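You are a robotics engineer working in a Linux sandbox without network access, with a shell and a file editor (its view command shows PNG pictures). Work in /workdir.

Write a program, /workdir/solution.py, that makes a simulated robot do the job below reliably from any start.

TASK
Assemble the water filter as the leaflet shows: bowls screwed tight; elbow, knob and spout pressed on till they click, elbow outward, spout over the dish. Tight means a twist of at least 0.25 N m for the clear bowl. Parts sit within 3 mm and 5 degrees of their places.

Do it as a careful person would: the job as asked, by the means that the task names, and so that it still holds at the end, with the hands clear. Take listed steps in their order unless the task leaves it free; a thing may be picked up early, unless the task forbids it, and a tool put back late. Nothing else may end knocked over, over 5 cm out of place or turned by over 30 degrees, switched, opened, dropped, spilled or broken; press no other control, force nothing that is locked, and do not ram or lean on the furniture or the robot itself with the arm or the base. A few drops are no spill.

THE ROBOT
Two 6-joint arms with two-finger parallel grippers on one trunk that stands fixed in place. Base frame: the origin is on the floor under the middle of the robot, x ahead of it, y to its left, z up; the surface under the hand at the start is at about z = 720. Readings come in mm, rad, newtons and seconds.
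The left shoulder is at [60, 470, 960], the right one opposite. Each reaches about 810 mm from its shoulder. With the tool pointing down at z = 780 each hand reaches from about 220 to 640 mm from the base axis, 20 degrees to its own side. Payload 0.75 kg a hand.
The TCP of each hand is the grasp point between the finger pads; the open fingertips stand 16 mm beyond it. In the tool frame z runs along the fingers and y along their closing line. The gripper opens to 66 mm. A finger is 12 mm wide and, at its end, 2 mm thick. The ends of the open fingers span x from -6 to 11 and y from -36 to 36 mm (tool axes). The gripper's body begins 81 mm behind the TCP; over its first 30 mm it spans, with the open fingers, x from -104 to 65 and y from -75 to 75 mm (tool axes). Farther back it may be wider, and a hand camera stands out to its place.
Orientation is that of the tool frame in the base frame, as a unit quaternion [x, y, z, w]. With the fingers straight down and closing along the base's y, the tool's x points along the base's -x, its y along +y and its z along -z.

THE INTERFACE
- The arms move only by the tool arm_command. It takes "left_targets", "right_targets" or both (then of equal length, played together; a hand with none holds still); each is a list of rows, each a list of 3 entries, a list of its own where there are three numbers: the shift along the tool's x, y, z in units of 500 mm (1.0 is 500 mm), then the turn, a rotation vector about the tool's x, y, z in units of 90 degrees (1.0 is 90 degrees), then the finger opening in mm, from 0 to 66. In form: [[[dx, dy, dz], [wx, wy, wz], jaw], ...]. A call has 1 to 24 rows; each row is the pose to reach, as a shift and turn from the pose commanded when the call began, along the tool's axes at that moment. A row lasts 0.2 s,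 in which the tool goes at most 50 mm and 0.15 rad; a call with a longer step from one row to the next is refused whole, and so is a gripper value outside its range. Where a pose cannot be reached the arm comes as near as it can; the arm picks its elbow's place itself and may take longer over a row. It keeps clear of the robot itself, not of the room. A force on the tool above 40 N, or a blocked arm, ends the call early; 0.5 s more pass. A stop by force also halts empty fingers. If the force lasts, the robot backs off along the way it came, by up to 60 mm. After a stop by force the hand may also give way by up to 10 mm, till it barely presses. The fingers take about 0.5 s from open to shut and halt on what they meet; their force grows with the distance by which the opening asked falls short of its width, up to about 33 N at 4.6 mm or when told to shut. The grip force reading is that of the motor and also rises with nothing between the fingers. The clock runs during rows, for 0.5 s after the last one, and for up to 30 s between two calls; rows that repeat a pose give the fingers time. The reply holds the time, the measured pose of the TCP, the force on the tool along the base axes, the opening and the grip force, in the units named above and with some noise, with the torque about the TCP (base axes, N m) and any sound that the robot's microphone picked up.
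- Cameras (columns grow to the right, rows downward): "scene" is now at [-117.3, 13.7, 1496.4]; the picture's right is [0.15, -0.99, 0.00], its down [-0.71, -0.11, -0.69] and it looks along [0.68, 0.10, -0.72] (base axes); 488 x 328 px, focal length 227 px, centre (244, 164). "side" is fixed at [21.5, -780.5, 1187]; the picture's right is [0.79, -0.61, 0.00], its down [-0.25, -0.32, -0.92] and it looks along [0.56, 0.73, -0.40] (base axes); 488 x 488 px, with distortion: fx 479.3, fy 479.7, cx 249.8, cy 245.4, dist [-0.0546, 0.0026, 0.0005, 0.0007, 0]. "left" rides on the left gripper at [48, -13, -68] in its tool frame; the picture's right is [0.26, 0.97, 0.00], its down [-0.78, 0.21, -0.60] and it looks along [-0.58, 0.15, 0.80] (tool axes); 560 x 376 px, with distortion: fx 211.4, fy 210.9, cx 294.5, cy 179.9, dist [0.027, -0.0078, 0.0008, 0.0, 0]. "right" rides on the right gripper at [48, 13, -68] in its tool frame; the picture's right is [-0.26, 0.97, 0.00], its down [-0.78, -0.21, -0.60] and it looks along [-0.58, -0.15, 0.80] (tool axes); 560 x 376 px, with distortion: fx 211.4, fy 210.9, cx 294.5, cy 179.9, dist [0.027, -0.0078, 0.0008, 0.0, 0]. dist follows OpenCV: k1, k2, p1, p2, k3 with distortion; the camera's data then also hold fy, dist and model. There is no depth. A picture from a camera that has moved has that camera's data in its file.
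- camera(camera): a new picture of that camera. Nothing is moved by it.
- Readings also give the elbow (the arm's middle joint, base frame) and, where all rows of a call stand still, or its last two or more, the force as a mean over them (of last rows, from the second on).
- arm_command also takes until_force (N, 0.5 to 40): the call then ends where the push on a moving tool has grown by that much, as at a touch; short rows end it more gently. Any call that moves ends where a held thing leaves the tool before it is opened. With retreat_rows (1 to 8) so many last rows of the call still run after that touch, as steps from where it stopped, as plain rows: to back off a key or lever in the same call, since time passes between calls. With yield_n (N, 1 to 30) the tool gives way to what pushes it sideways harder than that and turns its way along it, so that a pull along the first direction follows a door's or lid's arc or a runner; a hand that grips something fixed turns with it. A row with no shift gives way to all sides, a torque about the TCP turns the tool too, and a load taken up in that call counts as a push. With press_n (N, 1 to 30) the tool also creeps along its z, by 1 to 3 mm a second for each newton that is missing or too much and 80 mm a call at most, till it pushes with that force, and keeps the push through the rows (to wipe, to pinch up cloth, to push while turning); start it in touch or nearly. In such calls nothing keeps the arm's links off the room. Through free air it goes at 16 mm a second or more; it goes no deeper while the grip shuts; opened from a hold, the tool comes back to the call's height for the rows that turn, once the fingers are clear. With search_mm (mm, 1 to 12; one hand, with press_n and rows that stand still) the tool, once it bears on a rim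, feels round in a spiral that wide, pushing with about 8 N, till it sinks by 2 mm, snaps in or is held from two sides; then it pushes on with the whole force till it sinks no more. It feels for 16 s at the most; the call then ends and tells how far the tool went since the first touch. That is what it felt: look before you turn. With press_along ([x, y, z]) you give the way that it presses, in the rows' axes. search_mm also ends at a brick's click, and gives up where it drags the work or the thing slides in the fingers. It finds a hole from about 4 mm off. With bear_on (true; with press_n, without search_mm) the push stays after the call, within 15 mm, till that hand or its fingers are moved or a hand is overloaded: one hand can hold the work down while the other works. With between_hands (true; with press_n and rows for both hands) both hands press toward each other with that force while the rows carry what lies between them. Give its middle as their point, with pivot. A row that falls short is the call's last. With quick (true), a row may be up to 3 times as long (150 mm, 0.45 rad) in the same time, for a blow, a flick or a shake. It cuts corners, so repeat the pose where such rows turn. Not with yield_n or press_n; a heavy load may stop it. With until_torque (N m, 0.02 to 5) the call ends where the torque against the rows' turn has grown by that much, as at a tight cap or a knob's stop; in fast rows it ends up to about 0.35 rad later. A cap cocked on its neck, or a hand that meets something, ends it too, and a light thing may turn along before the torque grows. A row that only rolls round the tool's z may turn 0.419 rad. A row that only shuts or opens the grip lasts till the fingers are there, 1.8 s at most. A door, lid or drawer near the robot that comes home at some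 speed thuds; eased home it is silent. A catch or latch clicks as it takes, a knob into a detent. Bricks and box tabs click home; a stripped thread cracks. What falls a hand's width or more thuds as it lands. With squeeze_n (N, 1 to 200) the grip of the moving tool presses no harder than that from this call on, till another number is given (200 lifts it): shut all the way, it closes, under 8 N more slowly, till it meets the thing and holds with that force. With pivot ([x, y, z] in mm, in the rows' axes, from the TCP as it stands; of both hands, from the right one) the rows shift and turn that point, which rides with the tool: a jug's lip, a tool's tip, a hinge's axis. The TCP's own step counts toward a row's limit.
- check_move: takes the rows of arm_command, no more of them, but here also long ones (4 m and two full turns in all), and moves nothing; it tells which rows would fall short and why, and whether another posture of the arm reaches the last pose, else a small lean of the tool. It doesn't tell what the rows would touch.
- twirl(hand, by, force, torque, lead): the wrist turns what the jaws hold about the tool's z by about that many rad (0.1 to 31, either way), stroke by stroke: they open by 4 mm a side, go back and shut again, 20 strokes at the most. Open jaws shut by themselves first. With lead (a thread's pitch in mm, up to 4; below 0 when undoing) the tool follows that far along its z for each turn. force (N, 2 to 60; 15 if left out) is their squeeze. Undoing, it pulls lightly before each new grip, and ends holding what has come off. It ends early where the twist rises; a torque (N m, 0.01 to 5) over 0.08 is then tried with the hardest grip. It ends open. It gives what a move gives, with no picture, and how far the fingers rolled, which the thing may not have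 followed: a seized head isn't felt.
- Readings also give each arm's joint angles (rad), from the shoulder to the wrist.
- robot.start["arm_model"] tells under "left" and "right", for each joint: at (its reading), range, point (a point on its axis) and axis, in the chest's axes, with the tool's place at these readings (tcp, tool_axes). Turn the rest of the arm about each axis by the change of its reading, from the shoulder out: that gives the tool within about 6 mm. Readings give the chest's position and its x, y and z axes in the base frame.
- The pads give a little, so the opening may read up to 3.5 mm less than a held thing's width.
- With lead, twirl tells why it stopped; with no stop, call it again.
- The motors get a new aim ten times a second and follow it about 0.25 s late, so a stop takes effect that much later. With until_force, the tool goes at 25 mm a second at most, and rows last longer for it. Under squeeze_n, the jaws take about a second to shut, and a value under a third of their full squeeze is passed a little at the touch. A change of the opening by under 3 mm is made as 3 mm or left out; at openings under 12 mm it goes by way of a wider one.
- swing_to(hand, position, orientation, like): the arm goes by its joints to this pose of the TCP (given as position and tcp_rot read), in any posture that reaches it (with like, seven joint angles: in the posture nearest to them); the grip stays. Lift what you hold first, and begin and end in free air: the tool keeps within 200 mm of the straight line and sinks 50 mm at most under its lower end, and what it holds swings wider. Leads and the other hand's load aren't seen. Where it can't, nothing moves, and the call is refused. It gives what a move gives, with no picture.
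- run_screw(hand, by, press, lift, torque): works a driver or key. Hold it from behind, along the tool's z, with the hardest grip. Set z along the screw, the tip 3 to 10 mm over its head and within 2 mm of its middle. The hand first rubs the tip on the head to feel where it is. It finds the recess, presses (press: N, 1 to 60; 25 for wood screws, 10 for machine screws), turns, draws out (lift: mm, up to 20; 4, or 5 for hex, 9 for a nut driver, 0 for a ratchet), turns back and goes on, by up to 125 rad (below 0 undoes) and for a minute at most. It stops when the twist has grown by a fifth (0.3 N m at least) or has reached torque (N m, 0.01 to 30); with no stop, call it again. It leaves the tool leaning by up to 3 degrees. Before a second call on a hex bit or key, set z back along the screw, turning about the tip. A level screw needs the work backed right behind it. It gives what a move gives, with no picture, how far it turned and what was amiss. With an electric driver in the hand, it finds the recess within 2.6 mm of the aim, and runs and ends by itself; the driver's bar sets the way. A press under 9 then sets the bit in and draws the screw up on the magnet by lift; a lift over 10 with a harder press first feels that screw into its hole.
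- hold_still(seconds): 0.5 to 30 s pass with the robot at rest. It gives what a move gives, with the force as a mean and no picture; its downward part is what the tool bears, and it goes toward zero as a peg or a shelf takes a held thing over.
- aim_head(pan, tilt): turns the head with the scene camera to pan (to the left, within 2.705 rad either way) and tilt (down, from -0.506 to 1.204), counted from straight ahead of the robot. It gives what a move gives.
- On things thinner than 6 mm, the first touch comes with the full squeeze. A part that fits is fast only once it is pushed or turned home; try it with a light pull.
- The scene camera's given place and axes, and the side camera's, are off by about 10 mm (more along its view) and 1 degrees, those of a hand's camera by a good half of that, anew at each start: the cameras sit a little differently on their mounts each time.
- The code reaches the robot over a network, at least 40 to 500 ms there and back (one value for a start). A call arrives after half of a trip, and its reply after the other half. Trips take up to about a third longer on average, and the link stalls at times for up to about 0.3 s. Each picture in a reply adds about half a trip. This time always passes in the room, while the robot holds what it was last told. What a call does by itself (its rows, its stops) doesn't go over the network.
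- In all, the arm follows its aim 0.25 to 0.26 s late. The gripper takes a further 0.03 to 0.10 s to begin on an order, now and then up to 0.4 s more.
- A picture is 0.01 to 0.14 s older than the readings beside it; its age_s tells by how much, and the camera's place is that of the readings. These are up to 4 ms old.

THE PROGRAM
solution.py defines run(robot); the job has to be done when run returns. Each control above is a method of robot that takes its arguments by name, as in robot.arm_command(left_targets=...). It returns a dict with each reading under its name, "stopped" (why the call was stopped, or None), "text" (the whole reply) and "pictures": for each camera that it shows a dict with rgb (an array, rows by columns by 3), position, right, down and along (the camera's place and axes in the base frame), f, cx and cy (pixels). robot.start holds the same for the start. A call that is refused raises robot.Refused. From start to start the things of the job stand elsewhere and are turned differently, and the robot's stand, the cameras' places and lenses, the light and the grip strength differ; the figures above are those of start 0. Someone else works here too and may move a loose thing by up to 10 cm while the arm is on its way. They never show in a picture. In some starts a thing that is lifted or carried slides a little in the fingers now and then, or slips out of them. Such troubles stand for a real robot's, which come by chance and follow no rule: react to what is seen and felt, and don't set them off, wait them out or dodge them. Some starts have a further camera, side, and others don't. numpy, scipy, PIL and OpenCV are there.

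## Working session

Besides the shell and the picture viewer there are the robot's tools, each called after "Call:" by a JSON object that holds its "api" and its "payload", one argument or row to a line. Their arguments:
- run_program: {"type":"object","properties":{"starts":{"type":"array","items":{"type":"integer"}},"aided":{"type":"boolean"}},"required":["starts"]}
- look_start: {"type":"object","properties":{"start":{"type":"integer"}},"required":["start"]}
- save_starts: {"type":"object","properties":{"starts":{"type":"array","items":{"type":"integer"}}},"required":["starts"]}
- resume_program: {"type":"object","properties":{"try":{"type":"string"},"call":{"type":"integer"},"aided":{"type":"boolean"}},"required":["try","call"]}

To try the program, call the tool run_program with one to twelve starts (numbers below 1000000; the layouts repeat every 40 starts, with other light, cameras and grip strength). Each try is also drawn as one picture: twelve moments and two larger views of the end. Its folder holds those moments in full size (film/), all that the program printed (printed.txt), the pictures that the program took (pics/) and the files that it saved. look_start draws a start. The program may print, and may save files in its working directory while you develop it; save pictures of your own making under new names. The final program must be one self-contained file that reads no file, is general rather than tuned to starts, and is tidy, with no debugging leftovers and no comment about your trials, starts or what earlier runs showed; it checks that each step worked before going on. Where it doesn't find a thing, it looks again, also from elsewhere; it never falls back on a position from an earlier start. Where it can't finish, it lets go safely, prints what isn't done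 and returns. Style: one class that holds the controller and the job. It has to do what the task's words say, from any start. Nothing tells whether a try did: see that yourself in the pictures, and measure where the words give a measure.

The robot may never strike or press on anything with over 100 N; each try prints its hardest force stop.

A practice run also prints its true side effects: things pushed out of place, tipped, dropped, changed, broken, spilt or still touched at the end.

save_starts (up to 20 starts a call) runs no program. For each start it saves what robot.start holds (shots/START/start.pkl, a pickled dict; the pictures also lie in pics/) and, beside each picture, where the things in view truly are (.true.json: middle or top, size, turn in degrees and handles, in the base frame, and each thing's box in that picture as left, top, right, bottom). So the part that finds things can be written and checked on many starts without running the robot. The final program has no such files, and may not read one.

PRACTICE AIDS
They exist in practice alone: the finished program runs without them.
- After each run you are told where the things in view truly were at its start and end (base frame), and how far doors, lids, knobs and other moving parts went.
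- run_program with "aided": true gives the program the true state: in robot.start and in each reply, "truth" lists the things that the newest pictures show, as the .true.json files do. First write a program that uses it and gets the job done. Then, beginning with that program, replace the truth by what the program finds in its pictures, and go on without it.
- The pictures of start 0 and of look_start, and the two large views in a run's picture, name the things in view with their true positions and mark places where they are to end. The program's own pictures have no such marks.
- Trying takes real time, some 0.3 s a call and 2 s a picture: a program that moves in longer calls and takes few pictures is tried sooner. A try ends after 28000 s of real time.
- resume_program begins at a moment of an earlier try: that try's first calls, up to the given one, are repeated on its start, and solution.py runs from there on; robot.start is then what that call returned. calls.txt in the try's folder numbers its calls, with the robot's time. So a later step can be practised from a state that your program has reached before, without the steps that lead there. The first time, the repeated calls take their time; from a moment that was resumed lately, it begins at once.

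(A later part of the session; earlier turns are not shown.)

```bash
cd /workdir && sed -n 420,460p dev/src/g_handle.py; cat dev/src/d_robot.py
```

```text
        """Calibrates the arms and finds all that stands on the table."""
        views = self.calibrate()
        self.things = [NS(name=name, kind=KINDS[name], pose=None, seat=None, fast=False, pressed=False, in_doubt=False, tried=[])
                       for name in [*KINDS] + 2 * ['ring', 'bowl']]
        self.survey(self.things, views)
        self.unseen = []
        return True

    def withdraw(self):
        """Sets down what a hand still carries and takes both hands clear."""
        with suppress(Trouble, self.robot.Refused):
            self.free_hands()
        for arm in self.arms:
            with suppress(Trouble, self.robot.Refused):
                self.travel(arm, arm.home)

    def assemble(self):
        """Does the leaflet's steps in their order, as far as they can be done."""
        to_do = list(STEPS)
        try:
            self.persist(self.prepare)
            for thing in self.things:
                if thing.name in MOVABLE:
                    self.persist(self.clear_early, thing)
            while to_do:
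                self.persist(self.fit_part, *to_do[0])
                to_do.pop(0)
            print('The filter is assembled.')
        except Trouble as trouble:
            print(f'Stopped: {trouble}. Not fitted: {", ".join(name for name, _ in to_do)}.')
        self.withdraw()


def run(robot):
    FilterAssembly(robot).assemble()


class Trouble(Exception):
    """A step did not work out."""


class OutOfReach(Trouble):
    """The arm came only as near as it could."""


class Blocked(Trouble):
    """The hand or its load met something unforeseen."""


class FilterAssembly:
    """The controller of the two arms and the job that they do."""

    def __init__(self, robot):
        self.robot, self.reply = robot, robot.start
        self.arms = [self.new_arm(name, side) for name, side in SIDES.items()]
        self.tables, self.sightings, self.base, self.things, self.unseen = {}, [], None, [], []
        self.table = self.last_arm = None
        self.random = np.random.default_rng(0)

    def new_arm(self, name, side):
        arm = NS(name=name, side=side, root=np.array([60, 470 * side, 960.0]), errors=np.zeros(15), jaw=66.0, load=None,
                 home=np.array([0.15 * side, -0.25, 1.95, 0, 1.35, 0]), adrift=True, trend=np.zeros(6),
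                 lag=LAG.copy(), lag_info=np.tile(np.diag([1, 10, 4, 100.0]), (6, 1, 1)))
        arm.mount = arm.given_mount = inv(self.read_pose(arm)) @ camera_pose(self.reply['pictures'][name])
        arm.aim = self.joints(arm)
        return arm

    # ------------------------------------------------------------ where the arms are

    def reading(self, arm, name):
        return np.array(self.reply[f'{arm.name}_{name}'], float)

    def read_pose(self, arm):
        return twist(np.r_[self.reading(arm, 'position'), Rotation.from_quat(self.reading(arm, 'tcp_rot')).as_rotvec()])

    def joints(self, arm):
        """The joint readings, from the tool's pose, which is read more finely than they are."""
        return joints_for(arm.root, self.read_pose(arm))

    def tool(self, arm, q=None, errors=None):
        """Where the tool truly is at these joint readings, or now."""
        q, errors = self.joints(arm) if q is None else q, arm.errors if errors is None else errors
        return links(arm.root + errors[:3], q + errors[3:9])[-1] @ twist(errors[9:])

    def solve(self, arm, T):
        """The joint readings that truly give the tool poses T."""
        return joints_for(arm.root + arm.errors[:3], T @ inv(twist(arm.errors[9:]))) - arm.errors[3:9]

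    # ------------------------------------------------------------ moving

    def swing(self, arm, q):
        """Goes to q through free air and thereby learns the commanded pose anew."""
        aim = q + dot(arm.lag, lag_terms(q, 0))
        T = links(arm.root, aim)[-1]
        with suppress(self.robot.Refused):
            self.reply = self.robot.swing_to(hand=arm.name, position=T[:3, 3].tolist(),
                                             orientation=Rotation.from_matrix(T[:3, :3]).as_quat().tolist())
            arm.aim, arm.adrift = aim, False

    def bearing(self, arm):
        """Where each joint stands in its band of friction, from -1 to 1."""
        if arm.adrift:
            return arm.trend
        q = self.joints(arm)
        middle, top = (dot(arm.lag, lag_terms(q, trend)) for trend in (0, 1))
        return np.clip((arm.aim - q - middle) / np.maximum(top - middle, 1e-3), -1, 1)

    def send(self, arm, aims, may_stop=False, **options):
        """Commands these joint angles, one row each. Tells why the arm stopped, if it was meant to feel its way."""
        self.last_arm = arm
        T = links(arm.root, np.r_[[arm.aim], aims])[-1]
        steps = untwist(inv(T[:-1]) @ T[1:])
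        parts = np.maximum(norm(steps[:, :3]) / 48, norm(steps[:, 3:]) / 0.14).astype(int) + 1
        aims = np.concatenate([np.linspace(a, b, n + 1)[1:] for a, b, n in zip([arm.aim, *aims], aims, parts)])
        for first in range(0, len(aims), 24):
            batch = aims[first:first + 24]
            steps = untwist(inv(links(arm.root, arm.aim)[-1]) @ links(arm.root, batch)[-1])
            rows = [[(step[:3] / 500).tolist(), (step[3:] / (np.pi / 2)).tolist(), float(arm.jaw)] for step in steps]
            self.reply = self.robot.arm_command(**{arm.name + '_targets': rows}, **options)
            arm.aim = batch[-1]
            if 'out of reach' in self.reply['text']:
                arm.aim, arm.adrift = self.joints(arm), True
                self.swing(arm, arm.aim)
                raise OutOfReach('the arm cannot go there')
            if self.reply['stopped']:
                arm.aim, arm.adrift = self.joints(arm), True
                if 'left the tool' in self.reply['stopped']:
                    raise Trouble('the load has slipped out of the fingers')
                if not (may_stop or options):
                    raise Blocked(self.reply['stopped'])
                return self.reply['stopped']
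        return None

    def follow(self, arm, path, pace=40.0, afresh=False, **options):
        """Follows a fine path of joint readings, easing in and out and making up for sag and friction.

        Afresh, the aims come from the model of the lag alone; else they go on from the last aim.
        """
        path = np.r_[[self.joints(arm)], path]
        T = links(arm.root, path)[-1]
        steps = untwist(inv(T[:-1]) @ T[1:])
        effort = np.max([norm(steps[:, :3]) / pace, norm(steps[:, 3:]) / 0.11, np.abs(np.diff(path, axis=0)).max(1) / 0.13], 0)
        effort = np.r_[0, np.cumsum(effort + 1e-9)]
        count = int(effort[-1] + 3) if effort[-1] > 0.5 else 1
        speed = np.minimum(3, np.minimum(np.arange(count + 1), count + 1 - np.arange(count + 1)))
        rows = np.stack([np.interp(np.cumsum(speed) / speed.sum() * effort[-1], effort, q) for q in path.T], 1)
        trends = [self.bearing(arm)]
        for step in np.diff(rows, axis=0):
            trends.append(np.clip(trends[-1] + step / 0.002, -1, 1))
        terms, arm.trend = lag_terms(rows, np.array(trends)), trends[-1]
        aims = rows + dot(arm.lag, terms)
        fade = np.minimum(np.arange(count)[:, None] / 3, 1) if afresh else 0
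        stopped = self.send(arm, aims[1:] + (arm.aim - aims[0]) * (1 - fade), **options)
        if afresh and count > 4 and not (stopped or arm.adrift):
            arm.lag_info += terms[-1][:, :, None] * terms[-1][:, None]
            gain = np.linalg.solve(arm.lag_info, terms[-1][..., None])[..., 0]
            arm.lag += gain * np.clip(rows[-1] - self.joints(arm), -0.01, 0.01)[:, None]
        return stopped

    def glide(self, arm, goal, pace=15.0, **options):
        """Moves the tool straight to a pose."""
        return self.follow(arm, self.line(arm, self.tool(arm), goal), pace, **options)

    def settle(self, arm, goal, point, axis, across=0.6):
        """Brings a point that rides with the tool to its place at the goal, most exactly across the axis.

        The big joints stick and slip, above all when they turn back, so small errors are left to the wrist.
        """
        weights = np.r_[np.diag([3.0, 3, 0.7]) @ frame(np.zeros(3), axis, axis[[1, 2, 0]] + 0.1)[:3, :3].T @ np.eye(3, 6),
                        50 * np.eye(3, 6, 3)]

        def error(q):
            T = self.tool(arm, q)
            return np.concatenate([carry(goal, point) - carry(T, point), untwist(goal @ inv(T))[..., 3:]], -1)

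        for attempt in range(6):
            q = self.joints(arm)
            miss, wanted = error(q), self.solve(arm, goal) - q
            free = np.abs(wanted) > np.where(wanted * self.bearing(arm) > 0, [4, 3, 6, 0, 0, 0], [8, 6, 12, 0, 0, 0]) * 1e-3
            there = norm(cross(miss[:3], axis)) < across * (1 + attempt / 5) and not free[:3].any()
            if there or norm(self.reading(arm, 'wrist_force')) > 14:
                break
            J = weights @ (miss - error(q + 1e-4 * np.eye(6))).T * 1e4 * free
            self.follow(arm, [q + 0.85 * np.linalg.solve(J.T @ J + 400 * np.eye(6), J.T @ weights @ miss)])
        self.note('settled', attempt, error(self.joints(arm)) * [1, 1, 1, 57, 57, 57])

    def arrive(self, arm, goal, point, way, across=0.6):
        """Comes to a pose along a way, stopping short at first so that no joint has to turn back."""
        self.glide(arm, shift(-3.5 * way) @ goal, 8)
        self.settle(arm, goal, point, way, across)

    def relax(self, arm):
        """Aims at where the arm is, so that it stops pushing."""
        q = self.joints(arm)
        self.send(arm, np.tile(q + dot(arm.lag, lag_terms(q, 0)), (2, 1)))

    def press(self, arm, force, rows, aside=np.zeros(3), **options):
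        """Pushes straight down with this force, moving aside meanwhile."""
        aims = joints_for(arm.root, shift(np.linspace(0 * aside, aside, rows)) @ links(arm.root, arm.aim)[-1])
        self.send(arm, aims, press_n=force, press_along=(-self.tool(arm)[2, :3]).tolist(), **options)
        arm.adrift = True

    def rock(self, arm, point):
        """Presses down while the hand rights itself about a point and leans back, which frees a load that is wedged on its peg."""
        tool, swing = self.tool(arm), np.radians(18 - np.abs(np.r_[-15:19:3, 18]))
        poses = links(arm.root, arm.aim)[-1] @ shift(point) @ spin(1, -np.sign(tool[2, 0]) * swing) @ shift(-point)
        self.send(arm, joints_for(arm.root, poses), press_n=6, press_along=(-tool[2, :3]).tolist())
        arm.adrift = True

    def push_till_click(self, arm, point):
        """Pushes straight down at a point of the tool, ever harder. Tells whether something clicked.

        Each joint's aim leads by what that joint gives, so that no sideways force builds up.
        """
        start, top, lead = arm.aim, self.tool(arm)[2, 3], -GIVE * leverage(self.joints(arm), point)
        for force in (10, 18, 24, 29, 33, 35):
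            more = np.clip(force - self.reading(arm, 'wrist_force')[2], 2, 10)
            stopped = self.send(arm, arm.aim + np.minimum(np.arange(1, 6) / 3, 1)[:, None] * more * lead, may_stop=True)
            clicked = any(sound in self.reply['text'] for sound in ('snap', 'click'))
            self.note('push', force, self.reading(arm, 'wrist_force'), self.tool(arm)[:3, 3], clicked, stopped)
            if clicked or stopped or self.tool(arm)[2, 3] < top - 14:
                break
        if not stopped:
            self.send(arm, np.linspace(arm.aim, start, 4)[1:])
        return clicked

    def twist_felt(self, arm):
        """The torque against a clockwise roll of the hand."""
        return -self.reading(arm, 'moment') @ self.read_pose(arm)[:3, 2]

    def line(self, arm, start, goal):
        """The joint readings along a straight way of the tool."""
        step = untwist(inv(start) @ goal)
        count = int(max(norm(step[:3]) / 6, norm(step[3:]) / 0.04)) + 1
        return self.solve(arm, start @ twist(np.linspace(0, 1, count + 1)[1:, None] * step))

    def set_jaw(self, arm, opening, rows=1, **options):
        arm.jaw = opening
        self.send(arm, np.tile(arm.aim, (rows, 1)), **options)

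    # ------------------------------------------------------------ looking

    def look(self, camera):
        """A new view from a hand or, with None, from the head."""
        name = camera.name if camera else 'scene'
        picture = self.robot.camera(camera=name)['pictures'][name]
        if name not in self.tables:
            self.tables[name] = table_colour(picture['rgb'])
        view = make_view(picture, self.tables[name])
        if camera:
            view.arm, view.width = camera, self.reading(camera, 'width')
            view.q = joints_for(camera.root, view.pose @ inv(camera.given_mount))
            view.tool = self.tool(camera, view.q)
            view.pose = view.tool @ camera.mount
            mask_fingers(view, camera.mount, view.width)
        return view

    def look_from(self, arm, q):
        """A view from this posture, or from as near to it as the arm comes."""
        with suppress(OutOfReach):
            self.travel(arm, q)
        return self.look(arm)

    def calibrate_mount(self, arm):
        """Finds the camera's true place on the hand from the outlines of the fingers."""
        views = []
        for opening in (20, 42, 66):
            self.set_jaw(arm, opening, 3)
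            views.append(self.look(arm))
            views[-1].free[:], views[-1].pose = 1, np.eye(4)
        forms, known, results = [finger_shape(view.width) for view in views], belief((5, 5, 10), 0.7), []
        for depth in (0, -14, 14):
            error = np.r_[0, 0, depth, 0, 0, 0.0]
            for reach in (45, 40, 30, 20, 14, 10, 6, 4, 3, 2):
                T, info, pull, hits = inv(arm.mount @ twist(error)), known, -known @ error, []
                for view, form in zip(views, forms):
                    edges = find_edges(view, form, T, reach)
                    miss, J = misses(view, edges, T)
                    slope = J[:, :3] @ T[:3, :3].T
                    J = -np.c_[slope, cross(carry(T, edges.points), slope)]
                    weighted = J.T * edges.weight / ((1 + (2 * miss / reach) ** 2) * (0.7 + 0.15 * reach)) ** 2
                    info, pull = info + weighted @ J, pull + weighted @ miss
                    hits += list((edges.weight > 0) & (np.abs(miss) < 1))
                error += np.linalg.solve(info, pull)
            results.append((np.mean(hits), error))
        share, error = max(results, key=lambda result: result[0])
        self.note('mount', arm.name, share, error * [1, 1, 1, 100, 100, 100])
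        if share > 0.6:
            arm.mount = arm.mount @ twist(error)
        return share > 0.6

    def sight_base(self, view, result):
        """Adds a sighting of the base and refits the errors of both arms and the base's place to all."""
        spread = 3 * np.linalg.inv(result.info + belief(50, 10)) + np.linalg.inv(belief(0.5, 0.12))
        self.sightings.append((view.arm.side, view.q, inv(view.arm.mount @ inv(view.pose) @ result.pose),
                               np.linalg.cholesky(np.linalg.inv(spread)).T))
        sides, q, seen, weights = map(np.array, zip(*self.sightings))

        def residuals(x):
            base, out = shift([x[0], x[1], TABLE]) @ spin(2, x[2]), np.zeros((len(q), 6))
            for arm, errors in zip(self.arms, x[3:].reshape(2, -1)):
                own = sides == arm.side
                if own.any():
                    out[own] = untwist(seen[own] @ inv(self.tool(arm, q[own], errors)) @ base)
            return dot(weights, out[:, None])

        x = np.r_[self.base[:2, 3], yaw_of(self.base), self.arms[0].errors, self.arms[1].errors]
        known = np.diag(np.r_[0, 0, 0, ERROR_SPREAD ** -2, ERROR_SPREAD ** -2])
        for scale in (100, 5, 3):
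            miss = residuals(x)
            J = np.stack([1e4 * (residuals(x + 1e-4 * e) - miss).ravel() for e in np.eye(len(x))], 1)
            weighted = J.T * np.repeat(1 / (1 + dot(miss, miss) / scale ** 2), 6)
            x = x - np.linalg.solve(weighted @ J + known, weighted @ miss.ravel() + known @ x)
        self.base = shift([x[0], x[1], TABLE]) @ spin(2, x[2])
        self.arms[0].errors, self.arms[1].errors = x[3:].reshape(2, -1)

    def spot_base(self, views):
        """Roughly where the base is."""
        for _, pose in best_of(match(chart(views), BASE, UPRIGHT, np.radians(np.arange(-30, 31, 3)), 1), 1):
            return pose
        raise Trouble('the base is nowhere to be seen')

    def calibrate_arm(self, arm):
        """Looks at the base from many postures, to learn how the arm's readings err."""
        targets = carry(self.base, block(0, np.arange(-90, 91, 10) + 40 * arm.side, DECK))
        good, tour = 0, self.viewpoints(arm, targets, 14)[::-1]
        while tour and good < 10:
            view = self.look_from(arm, tour.pop(int(np.argmin(norm(tour - self.joints(arm)))) if good else -1))
            if good < 3:
                starts = [self.base @ shift([x, y, 0]) for x, y in zip(*mesh((0, -30, 30) if not good else 0, (0, -24, 24, -48, 48)))]
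                result = max((fit([view], BASE.form, T, belief(15, 4), (24, 16, 10, 6, 4)) for T in starts), key=lambda r: r.count)
                result = fit([view], BASE.form, result.pose, belief(50, 10), (4, 3, 2))
            else:
                result = fit([view], BASE.form, self.base, belief(15, 4), (14, 8, 5, 3, 2))
            self.note('view', arm.name, result.share, result.count, untwist(inv(self.base) @ result.pose) * [1, 1, 1, 57, 57, 57])
            if result.share > 0.65 and result.count > 120:
                self.sight_base(view, result)
                good += 1
        if good < 5:
            raise Trouble(f'the {arm.name} camera does not make out the base')
        self.note('errors', arm.name, arm.errors * np.repeat([1, 57, 57, 1, 57], 3), self.base[:3, 3])

    def overview(self, arm, vary=0.0):
        """Views of this arm's half of the table from high above, from varied places if asked."""
        views, arm.jaw = [], 66.0
        for x, y, z, heading, tilt in LOOKOUTS:
            change = vary * self.random.uniform((-0.04, -0.06, 0, 0, -0.1, -0.5), (0.04, 0, 0, 0, 0.1, 0.5))
            views.append(self.look_from(arm, self.solve(arm, pointing([x, y * arm.side, z], heading * arm.side, tilt)) + change))
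        return views

    def calibrate(self):
        """Learns how the hands and their cameras truly lie. Returns views of the whole table."""
        self.sightings = []
        for arm in self.arms:
            self.swing(arm, arm.home)
        self.base = self.spot_base([self.look(None)])
        self.unseen = [(UNSEEN, self.base)]
        views = []
        for arm in self.arms:
            self.calibrate_mount(arm)
            self.calibrate_arm(arm)
            views += self.overview(arm)
        for view in views:
            view.pose = self.tool(view.arm, view.q) @ view.arm.mount
        return views

    def note(self, *words, **extra):
        pass
```

```bash
cd /workdir && cat dev/src/e_find.py; cat dev/src/c_models.py
```

```text
    # ------------------------------------------------------------ finding things

    def named(self, name):
        return [thing for thing in self.things if thing.name == name]

    @staticmethod
    def nearest_views(views, room, pose, count=4):
        """The views that show most of a thing, from closest by."""
        points = carry(pose, room.balls[:, :3])
        worth = [visibility(view, points) ** 2 / norm(view.pose[:3, 3] - points.mean(0)) for view in views]
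        return [views[i] for i in np.argsort(worth)[::-1][:count] if worth[i] > 0] or views[:1]

    def may_rest(self, thing, pose, slack):
        """Whether this place is not taken by anything else."""
        kind = thing.kind
        if min(norm((carry(pose, kind.middle) - arm.root)[:2]) for arm in self.arms) > 800 and thing.name != 'leaflet':
            return False
        for other in self.things:
            if other is not thing and other.pose is not None:
                apart = 100 if {thing.name, other.name} == {'rack', 'stand'} else 25 * (other.name == thing.name)
                if norm(carry(other.pose, other.kind.middle) - carry(pose, kind.middle)) < apart:
                    return False
        cores = [foot + axis * length / 2 for foot, axis, length, _, bore in kind.room.rounds if not bore]
        points = carry(pose, np.vstack([kind.room.balls[:, :3], kind.probes[0][2]] + cores))
        points[:, 2] = np.maximum(points[:, 2], TABLE)
        return self.gaps(points, 0, self.obstacles([thing])).min() > -slack

    def candidates(self, thing, views, table, count):
        """Fits of a thing at its likeliest places, the best first."""
        kind, found, results = thing.kind, [], []
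        for rest in kind.rests:
            step = 360 if kind.symmetric and rest[2, 2] > 0.99 else 4 if np.ptp(kind.room.balls[:, :3]) > 130 else 15
            spots = match(table, kind, rest, np.radians(np.arange(0, 360, step)), 4 + count, self.table)
            found += best_of([(score, pose) for score, pose in best_of(spots, 32) if self.may_rest(thing, pose, 10)], 2 + 4 * count)
        found = best_of(found, 6 + 6 * count)
        if thing.name == 'spout':
            found += [(0.6, stand.pose @ ON_STAND) for stand in self.named('stand') if stand.pose is not None]
        for score, pose in found:
            near = self.nearest_views(views, kind.room, pose)
            leeway = dict(spout=6, elbow=5, ring=4).get(thing.name, 1.5)
            result = self.refit(near, thing, pose, (10, leeway), (leeway, 10), (7, 5, 3, 2))
            result = self.refit(near, thing, result.pose, (10, leeway), (leeway, 10), (4, 3, 2))
            result.worth = result.count / (result.count / max(result.share, 0.01) + 15) + 0.5 * score
            results.append(result)
        return sorted(results, key=lambda result: -result.worth)

    def locate(self, things, views, table):
        """Seeks these things on a chart of the views. Those not found are left without a pose."""
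        for thing in things:
            thing.pose = None
        for name in KINDS:
            wanted = [thing for thing in things if thing.name == name]
            for result in self.candidates(wanted[0], views, table, len(wanted)) if wanted else ():
                if wanted and result.share > 0.42 and result.worth > 0.68 and self.may_rest(wanted[0], result.pose, 5):
                    self.note('found', name, result.worth, result.share, untwist(result.pose))
                    wanted.pop(0).pose = result.pose

    def viewpoints(self, arm, targets, count, away=(170, 260)):
        """Free and widely differing postures from which the hand's camera sees these targets."""
        targets = targets[self.random.integers(len(targets), size=900)]
        heading, tilt, roll, away = self.random.uniform((-1.0, -0.1, -1.2, away[0]), (1.0, 0.7, 1.2, away[1]), (900, 4)).T
        heading += np.arctan2(*(targets - arm.root).T[1::-1])
        q = self.solve(arm, pointing(targets, heading, tilt, roll) @ shift(away[:, None] * -Z))
        q = q[((q > LOW + 0.1) & (q < HIGH - 0.1)).all(1) & (np.abs(q[:, 5]) < 1.9) & (self.body_gap(arm, q) > 20)]
        q = q[(self.clearance(arm, q, self.swept_balls(arm), self.obstacles() + self.unseen) > 20) & (self.tool(arm, q)[:, 2, 3] > TABLE + 140)]
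        tour = [q[np.argmin(norm(q - np.median(q, 0)))]] if len(q) else []
        while 0 < len(tour) < count:
            tour.append(q[np.argmax(norm((q[:, None] - tour) * [3, 2, 2, 1, 1.5, 0.7]).min(1))])
        return tour

    def views_of(self, place, count, scatter=0.0, away=(170, 260)):
        """Views of a place by the hand on its side."""
        arm = min(self.arms, key=lambda arm: norm(arm.root - place))
        arm.jaw = 66.0
        return [self.look_from(arm, q) for q in self.viewpoints(arm, place + circle(scatter, 0), count, away)]

    def survey(self, things, views=None):
        """Seeks these things on the whole table, in new views as long as any is missing."""
        for _ in range(3):
            views = views or [view for arm in self.arms for view in self.overview(arm, 1.0)]
            table = chart(views)
            self.table = table_top(table) if self.table is None else self.table
            self.locate(things, views, table)
            things, views = [thing for thing in things if thing.pose is None], None
            if not things:
                return

    def seek(self, thing):
        """Finds a thing again that is no longer where it was, close by or else anywhere."""
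        if thing.pose is not None:
            place = np.r_[carry(thing.pose, thing.kind.middle)[:2], TABLE + 20]
            views = self.views_of(place, 4, 50, (200, 280))
            self.locate([thing], views, chart(views, place[:2] - 240, place[:2] + 240))
        if thing.pose is None:
            self.survey([thing])


# ---------------------------------------------------------------- the things

NECKS = (133.7, 46.5, -40.7)
DECK, NECK_TOP, TRAY, PEG_TOP = 27.5, 42.7, 9.7, 41.4
INLET, TAP, OUTLET, SEAT = (0.2, 198.8), (-27.9, -113.9), (24.25, -114), (0, -185)
CANDLES, PRESS_FITS = ('sediment', 'carbon', 'ceramic'), ('elbow', 'knob', 'spout')
STEPS = [(name, shift([0, y, height])) for names, height in ((3 * ['ring'], DECK), (CANDLES, DECK), (3 * ['bowl'], DECK + 4))
         for name, y in zip(names, NECKS)]
STEPS += [('elbow', shift([*INLET, DECK]) @ spin(2, np.pi / 2)), ('knob', shift([*TAP, DECK])), ('dish', shift([*SEAT, TRAY])),
          ('grid', shift([*SEAT, TRAY + 19])), ('spout', shift([*OUTLET, DECK]) @ spin(2, np.arctan2(*np.subtract(SEAT, OUTLET)[::-1])))]
MOVABLE = {name for name, _ in STEPS} - {'ring'}  # What can be set down on the table and taken anew.
PITCH, TIGHT = 3.0, 0.46  # The bowls' thread, and the twist to be read at the wrist, its friction included.
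HOOK = np.radians(12)  # How far a ring is tilted to hook it over its neck.
UPRIGHT = np.eye(4)
END_FOR_END = shift(94.5 * Z) @ spin(0, np.pi)  # A candle's ends are alike.
AROUND = np.radians(np.arange(0, 360, 15))
STAND_OFF, LIFT = 55.0, 40.0
REGRASP = 2.5  # The cost of setting a thing down on its way.
PAD, TIP = np.array([2.5, 0, 9]), np.array([2.7, 0, 16])
LOOKOUTS = ((400, 120, 965, -0.5, 0), (490, 130, 1020, -0.4, 0.2), (540, 310, 1020, 0, 0.25), (550, 470, 965, -0.1, 0.1),
            (420, 500, 965, -0.1, 0), (400, 330, 965, 0.1, 0), (230, 170, 965, -0.4, 0), (250, 330, 965, -0.1, -0.1), (250, 470, 965, 0.1, 0))


def bulk(rounds=(), boxes=()):
    """The room that a thing takes: cylinders (foot, axis, length, radius, bore) and boxes (corners)."""
    rounds = [(np.array(foot, float), unit(axis), *sizes) for foot, axis, *sizes in rounds]
    balls, turn = [], np.linspace(0, 2 * np.pi, 10, endpoint=False)
    for foot, axis, length, radius, _ in rounds:
        if length > 2 * radius or radius < 6:
            heights = np.linspace(min(radius, length / 2), max(length - radius, length / 2), int(length / max(radius, 8)) + 1)
            balls += [np.r_[foot + height * axis, radius] for height in heights]
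        if radius >= 6:
            rim = carry(frame(foot, axis, axis[[1, 2, 0]]), radius * np.c_[np.cos(turn), np.sin(turn), 0 * turn])
            balls += list(np.c_[np.r_[rim, rim + length * axis], np.zeros(20)])
    balls += [np.r_[corner, 0] for low, high in boxes for corner in zip(*mesh(*zip(low, high)))]
    return NS(rounds=rounds, boxes=np.reshape(boxes, (-1, 2, 3)), balls=np.array(balls))


def distance(room, points):
    """How far points, given in a thing's frame, are outside of it."""
    beyond = []
    for foot, axis, length, radius, bore in room.rounds:
        height = (points - foot) @ axis
        out = norm(points - foot - height[..., None] * axis)
        beyond.append(np.stack([np.maximum(out - radius, bore - out) if bore else out - radius, np.maximum(-height, height - length)], -1))
    beyond += [np.maximum(low - points, points - high) for low, high in room.boxes]
    return np.min([norm(np.maximum(b, 0)) + np.minimum(b.max(-1), 0) for b in beyond], 0)


def hand_balls(side, width):
    """Balls that cover the hand at this opening, as x, y, z and radius in the tool's frame."""
    balls = [(x, y * (width / 2 + out), 16 - depth, 0.03 * depth)
             for depth in (0, 6, 13, 22, 33, 46, 62) for y in (1, -1) for x in (8 + 0.25 * depth, -3 - 0.36 * depth)
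             for out in (0.1 * depth, 2.3 + min(0.435 * depth, 25))]
    balls += [(20, y * (width / 2 + out), -52, 10) for y in (1, -1) for out in (13, 19)]
    balls += [(x, y, -84, 23) for x in (-14, 8) for y in (-58, -29, 0, 29, 58)]
    balls += [(44, -10 * side, -75, 25), (-96, 0, -111, 28), (-58, 0, -116, 26), (0, 0, -125, 34), (0, 0, -165, 34), (0, 0, -205, 42)]
    return np.array(balls)


def opening_for(width):
    return min(width + 11.5, 66.0)


def grips(point, width, tilts, headings=(0,), pad=8.0, penalty=0.0):
    """Ways to hold a thing, with a point of it between the pads, pad mm beyond the TCP."""
    heading, tilt = np.radians(mesh(headings, tilts))
    return [(T, width, penalty) for T in pointing(np.array(point, float), heading, tilt) @ shift([-2.5, 0, -pad])]


def circle(radius, height, count=8):
    turn = np.linspace(0, 2 * np.pi, count, endpoint=False)
    return np.c_[radius * np.cos(turn), radius * np.sin(turn), np.full(count, height)]


def block(xs, ys, zs):
    return np.c_[tuple(mesh(xs, ys, zs))]


def kind(form, room, probes, holds, rests, rise, mouth, symmetric=True, drop=0.0, clarity=0.4):
    """A kind of part. Its origin is where it meets its seat, and z points up from there.

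    At the height rise it is clear of the seat, at mouth it begins to enter, and at drop it is let go.
    clarity is the share of its edges that has to show where it is said to be.
    """
    poses, widths, penalties = map(np.array, zip(*holds))
    return NS(form=form, room=room, probes=probes, holds=poses, widths=widths, penalties=penalties, rests=rests, rise=rise,
              mouth=mouth, symmetric=symmetric, drop=drop, clarity=clarity, middle=room.balls[:, :3].mean(0))


def lying(height, droop=0.0, roll=0.0):
    return shift(height * Z) @ spin(1, np.radians(90 + droop)) @ spin(2, np.radians(roll))


def ring_kind():
    form = shape(tubes=[(circle(27, 2, 48)[np.arange(-1, 48)], 2.0, 'red')])
    probes = ('red', 2, circle(27, 2, 24)), ('red', -1, circle(18, 2)), ('red', -1, circle(36, 2))
    holds = grips((0, 27, 2), 4, range(-60, 61, 10), (0, 180), pad=12)
    rests = [UPRIGHT, shift(12 * Z), shift(DECK * Z), shift((DECK + 12) * Z) @ spin(1, 0.4)]
    return kind(form, bulk([((0, 0, 0), Z, 4, 29, 25)]), probes, holds, rests, 31, 15, drop=19, clarity=0.55)


def candle_kind(colour):
    form = shape([((0, 0, 0), Z, 4.5, 20.4, 0, 0.7, 'grey', 'f'), ((0, 0, 4.5), Z, 85.5, 19.8, 0, 0, colour, 's'),
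                  ((0, 0, 90), Z, 4.5, 20.4, 6.4, 0.7, 'grey grey black', 'tTf')])
    holds = grips((0, 0, 78), 40, range(-90, 91, 10)) + grips((0, 0, 58), 40, range(-90, 91, 15), penalty=0.3)
    probes = ((colour, 0.7, np.r_[circle(12, 12, 4), circle(12, 36, 4), circle(12, 60, 4)]), ('grey', 0.4, circle(14, 93, 6)),
              ('table', 0.2, circle(32, 0)), (colour, -0.4, circle(34, 12)), ('grey', -0.3, circle(32, 93, 6)))
    return kind(form, bulk([((0, 0, 0), Z, 95, 20.5, 0)]), probes, holds, [UPRIGHT, lying(20.5)], 38, 22)


def bowl_kind():
    form = shape([((0, 0, 0), Z, 16, 29, 24.6, 0.7, 'blue', 'sftFT'), ((0, 0, 16), Z, 83, 26, 25.99, 5, 'glass', 'st')])
    holds = grips((0, 0, 80), 52, range(-100, 101, 10)) + grips((0, 0, 55), 52, range(-105, 106, 15), penalty=0.3)
    holds += grips((0, 0, 32), 52, range(45, 136, 15), pad=10, penalty=1) + grips((0, 0, 8), 58, range(60, 136, 15), penalty=1)
    holds += grips((0, 0, 82), 52, range(-100, 101, 20), pad=12, penalty=1.5)
    probes = (('blue', 1, circle(27, 8, 12)), ('glass', 0.4, np.r_[circle(14, 54, 4), circle(14, 84, 4)]),
              ('blue', -0.5, np.r_[circle(40, 8), circle(14, 54, 4)]))
    room = bulk([((0, 0, 0), Z, 16, 29, 0), ((0, 0, 16), Z, 83, 26, 0)])
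    return kind(form, room, probes, holds, [UPRIGHT, lying(29.5, 2)], 104, 11, drop=8, clarity=0.27)


def elbow_kind():
    form = shape([((0, 0, 0), Z, 31, 9.6, 5, 0.7, 'blue', 'sf'), ((0, 0, 24), Z, 10, 9.6, 0, 3, 'blue', 't'),
                  ((0, 0, 24.8), X, 21.2, 6.1, 0, 0, 'blue', 's'), ((21.2, 0, 24.8), X, 5.1, 7.3, 0, 0.7, 'blue', 'sft')], step=1.5)
    holds = grips((0, 0, 23), 19, range(-70, 71, 10), (0, 180))
    for pad in (11, 13):
        holds += grips((8.3, 0, 24.8), 36, range(-120, 121, 15), (83, 90, 97, -83, -90, -97), pad, pad / 3 - 2.5)
        for turn in np.radians((85, 95, -85, -95)):
            end_to_end = grips((0, 0, 0), 34, range(-45, 46, 15), (0, 180), pad, pad / 3 - 2)
            holds += [(shift(17 * Z) @ spin(0, turn) @ T, *rest) for T, *rest in end_to_end]
    probes = (('blue', 0.6, block((-5, 5), 0, (4, 16, 29))), ('blue', 0.4, block((15, 22), 0, 25)),
              ('blue', -0.9, np.r_[block((-19, 22), 0, 4), block((-19, 36), 0, 25), block((0, 20), 0, 43), [(0, 0, -10)]]))
    return kind(form, bulk([((0, 0, 0), Z, 34, 9.6, 0), ((0, 0, 24.8), X, 26.3, 7.3, 0)]), probes, holds,
                [UPRIGHT, lying(9.6, 2, 85), lying(9.6, 2, -85)], 28, 14, symmetric=False)


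def knob_kind():
    form = shape([((0, 0, 0), Z, 21, 14, 0, 1.5, 'green', 'sft')], step=2)
    probes = ('green', 1, circle(8, 18)), ('green', -0.7, circle(24, 18))
    return kind(form, bulk([((0, 0, 0), Z, 21, 14, 0)]), probes, grips((0, 0, 13), 28, range(-70, 71, 10)), [UPRIGHT], 28, 14)


def dish_kind():
    form = shape([((0, 0, 0), Z, 23.6, 28, 24.3, 0.7, 'slate slate black', 'sftT')])
    probes = ('slate', 1, np.r_[circle(22, 24, 12), circle(22, 6), circle(8, 6, 4)]), ('slate', -0.8, circle(37, 24, 12))
    return kind(form, bulk([((0, 0, 0), Z, 24, 28, 0)]), probes, grips((0, 0, 16), 56, range(-60, 61, 10), pad=10), [UPRIGHT], 22, 6)


def grid_kind():
    form = shape([((0, 0, 5), Z, 9, 28, 0, 0.3, 'table chrome', 't')])
    probes = ('grey', 1, np.r_[circle(23, 13, 12), circle(10, 13, 6)]), ('grey', -0.8, circle(35, 13, 12))
    return kind(form, bulk([((0, 0, 0), Z, 14, 28, 0)]), probes, grips((0, 0, 10), 56, range(-60, 61, 10), pad=12), [UPRIGHT], 22, 5)


def either_way(*angles):
    return [sign * value for sign in (1, -1) for value in angles]


def spout_kind(on_peg=False):
    """The thin stem swings in the fingers, so the spout is set on its peg by its socket, and then turned by its top."""
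    x, z = np.array([(0, 37), (0, 130), (9, 142.5), (20, 149.5), (55, 150.5), (71, 144), (75, 131), (75.5, 111)]).T
    tube = np.c_[x, 0 * x, z]
    form = shape([((0, 0, 0), Z, 29, 9.5, 0, 0.7, 'chrome', 'sf'), ((0, 0, 28), Z, 9, 9.5, 0, 8, 'chrome', 't')],
                 tubes=[(tube, 3.85, 'chrome')])
    room = bulk([((0, 0, 0), Z, 31, 10, 0)] + [(a, b - a, norm(b - a), 4.3, 0) for a, b in zip(tube, tube[1:])])
    if on_peg:
        holds = grips((0, 0, 128), 8, range(-50, 51, 10), (0, 180), 9)
        holds += grips((0, 0, 114), 8, either_way(35, 50, 65), either_way(30, 60, 90, 120, 150), 11, 3)
        holds += grips((0, 0, 46), 8, either_way(35, 50, 65), either_way(30, 60, 90, 120, 150), 11, 8)
    else:
        holds = grips((0, 0, 18), 20, either_way(48, 54, 60, 70, 85, 100, 115), either_way(60, 75, 90, 105, 120), 10.5)
        for piece, pad, penalty in ((shift(48 * Z), 11.5, 1), (shift(80 * Z), 12.5, 1.5), (shift(115 * Z), 13, 2),
                                    (shift([37, 0, 150]) @ spin(1, np.pi / 2), 13.5, 2.5), (shift([75, 0, 122]), 13.5, 3)):
            holds += [(piece @ T, *rest) for T, *rest in grips((0, 0, 0), 8, either_way(55, 72, 90, 108, 125), either_way(78, 90, 102), pad, penalty)]
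    core = np.r_[block(0, 0, (8, 22, 45, 60, 75, 90, 105, 120)), tube[2:], [(37, 0, 152)]]
    beside = np.r_[block((-12, 12), 0, (45, 75, 105)), block(37, 0, (140, 164)), block((63, 88), 0, 120)]
    probes = ('chrome', 1, core), ('chrome', -0.8, beside)
    rests = [lying(height, droop, roll) for height, droop in ((11, 2.5), (11, -2), (17, 5), (10.5, -9)) for roll in (90, -90)]
    return kind(form, room, probes, holds, rests, 28, 14, symmetric=False, clarity=0.36)


def base_kind():
    necks = [((0, y, DECK), Z, NECK_TOP - DECK, 24.5, 21.05) for y in NECKS]
    spigots = [((0, y, DECK), Z, 22.1, 5.9, 0) for y in NECKS]
    pegs = [((*place, DECK), Z, PEG_TOP - DECK, radius, 0) for place, radius in ((INLET, 4.8), (TAP, 3.9), (OUTLET, 6.4))]
    seat = ((*SEAT, TRAY), Z, 6.3, 32, 28.8)
    body, tray = ((-49.9, -141.5, 0), (49.9, 223.5, DECK)), ((-37.8, -223.5, 0), (37.8, -138.5, TRAY))
    form = shape([(*r, 0, 'white white shade', 'T') for r in necks + [seat]] + [(*r, 0, 'shade white', 't') for r in spigots]
                 + [(*r, 0.7, colour, 'st') for r, colour in zip(pegs, ('blue', 'brass', 'shade'))],
                 [(*body, 4.75, 'white'), (*tray, 1, 'white')])
    return NS(form=form, room=bulk(necks + spigots + pegs + [seat], [body, tray]), middle=np.zeros(3))


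def fixture(form, room, probes, rest=UPRIGHT):
    return NS(form=form, room=room, probes=probes, rests=[rest], symmetric=False, middle=room.balls[:, :3].mean(0))


def rack_kind():
    plate = (-30.5, -124, 0), (30.5, 124, 4)
    probes = (('wood', 0.7, block((-24, 24), np.linspace(-117, 117, 9), 4)), ('wood', 0.7, block((-24, 0, 24), (-117, 117), 4)),
              ('wood', -0.8, np.r_[block((-39, 39), (-100, 0, 100), 4), block((-15, 15), (-133, 133), 4)]))
    return fixture(shape(boxes=[(*plate, 0.5, 'wood')]), bulk(boxes=[plate] + [((x - 4, -120, 0), (x + 4, 120, 12)) for x in (-13.5, 13.5)]), probes)


def stand_kind():
    plate, post = ((-29, -90, 0), (29, 90, 7)), ((-14, -78, 0), Z, 114)
    probes = (('wood', 0.6, block((-22, 22), np.linspace(-82, 82, 6), 4)), ('wood', 0.4, block(-14, -78, (36, 60, 84, 102))),
              ('wood', -0.8, np.r_[block((-38, 38), (-60, 0, 60), 4), block((-15, 15), (-99, 99), 4)]))
    room = bulk([(*post, 10, 0), ((8, -5, 0), Z, 21, 6.5, 0), ((8, 54, 0), Z, 21, 4.5, 0)], [plate])
    return fixture(shape([(*post, 9, 0, 1, 'wood', 'st')], [(*plate, 0.5, 'wood')]), room, probes)


def leaflet_kind():
    lines = [(-205 * Y, 205 * Y, -Z, 80, 'grey')] + [(210 * out + 5 * Z, 210 * out + 120 * Z, out, 30, 'grey') for out in (Y, -Y)]
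    probes = (('grey', 1, block(0, np.linspace(-200, 200, 11), (13, 40, 101))), ('table', 0.5, block(-9, np.linspace(-200, 200, 11), -4)),
              ('table', 0.5, block(0, (-221, 221), (13, 40))))
    return fixture(shape(lines=lines), bulk(boxes=[((-4, -214, 0), (100, 214, 301))]), probes, spin(1, np.radians(27)))


KINDS = dict(leaflet=leaflet_kind(), stand=stand_kind(), rack=rack_kind(),
             ring=ring_kind(), sediment=candle_kind('grey'), carbon=candle_kind('black'), ceramic=candle_kind('orange'),
             bowl=bowl_kind(), elbow=elbow_kind(), knob=knob_kind(), dish=dish_kind(), grid=grid_kind(), spout=spout_kind())
ON_PEG = dict(KINDS, spout=spout_kind(on_peg=True))
BASE = base_kind()
BASE.probes = (('white', 1.0, block((-36, 36), np.linspace(-130, 210, 12), DECK)), ('white', 0.2, block((-20, 20), (-170, -205), TRAY)),
               ('table', 0.4, block((-90, 68), np.linspace(-130, 210, 8), DECK)), ('table', 0.3, block((-30, 0, 30), (-250, 244), DECK)))
ON_STAND = shift([8, -5, 7]) @ spin(2, np.arctan2(-73, -22))
UNSEEN = bulk(boxes=[((-500, -900, 0), (500, 900, 170)), ((150, -300, 0), (500, 300, 275))])
BODY = bulk(boxes=[((-400, -700, 750), (158, 700, 835))])
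# The robot keeps these balls round its hand off its body.
BODY_GUARD = np.array([(x, side * y, z, radius) for side in (1, -1)
                       for x, y, z, radius in ((0, 25, -9, 53), (-48, 36, -40, 41), (-2, 29, -87, 76), (-107, 31, -101, 35))])
```

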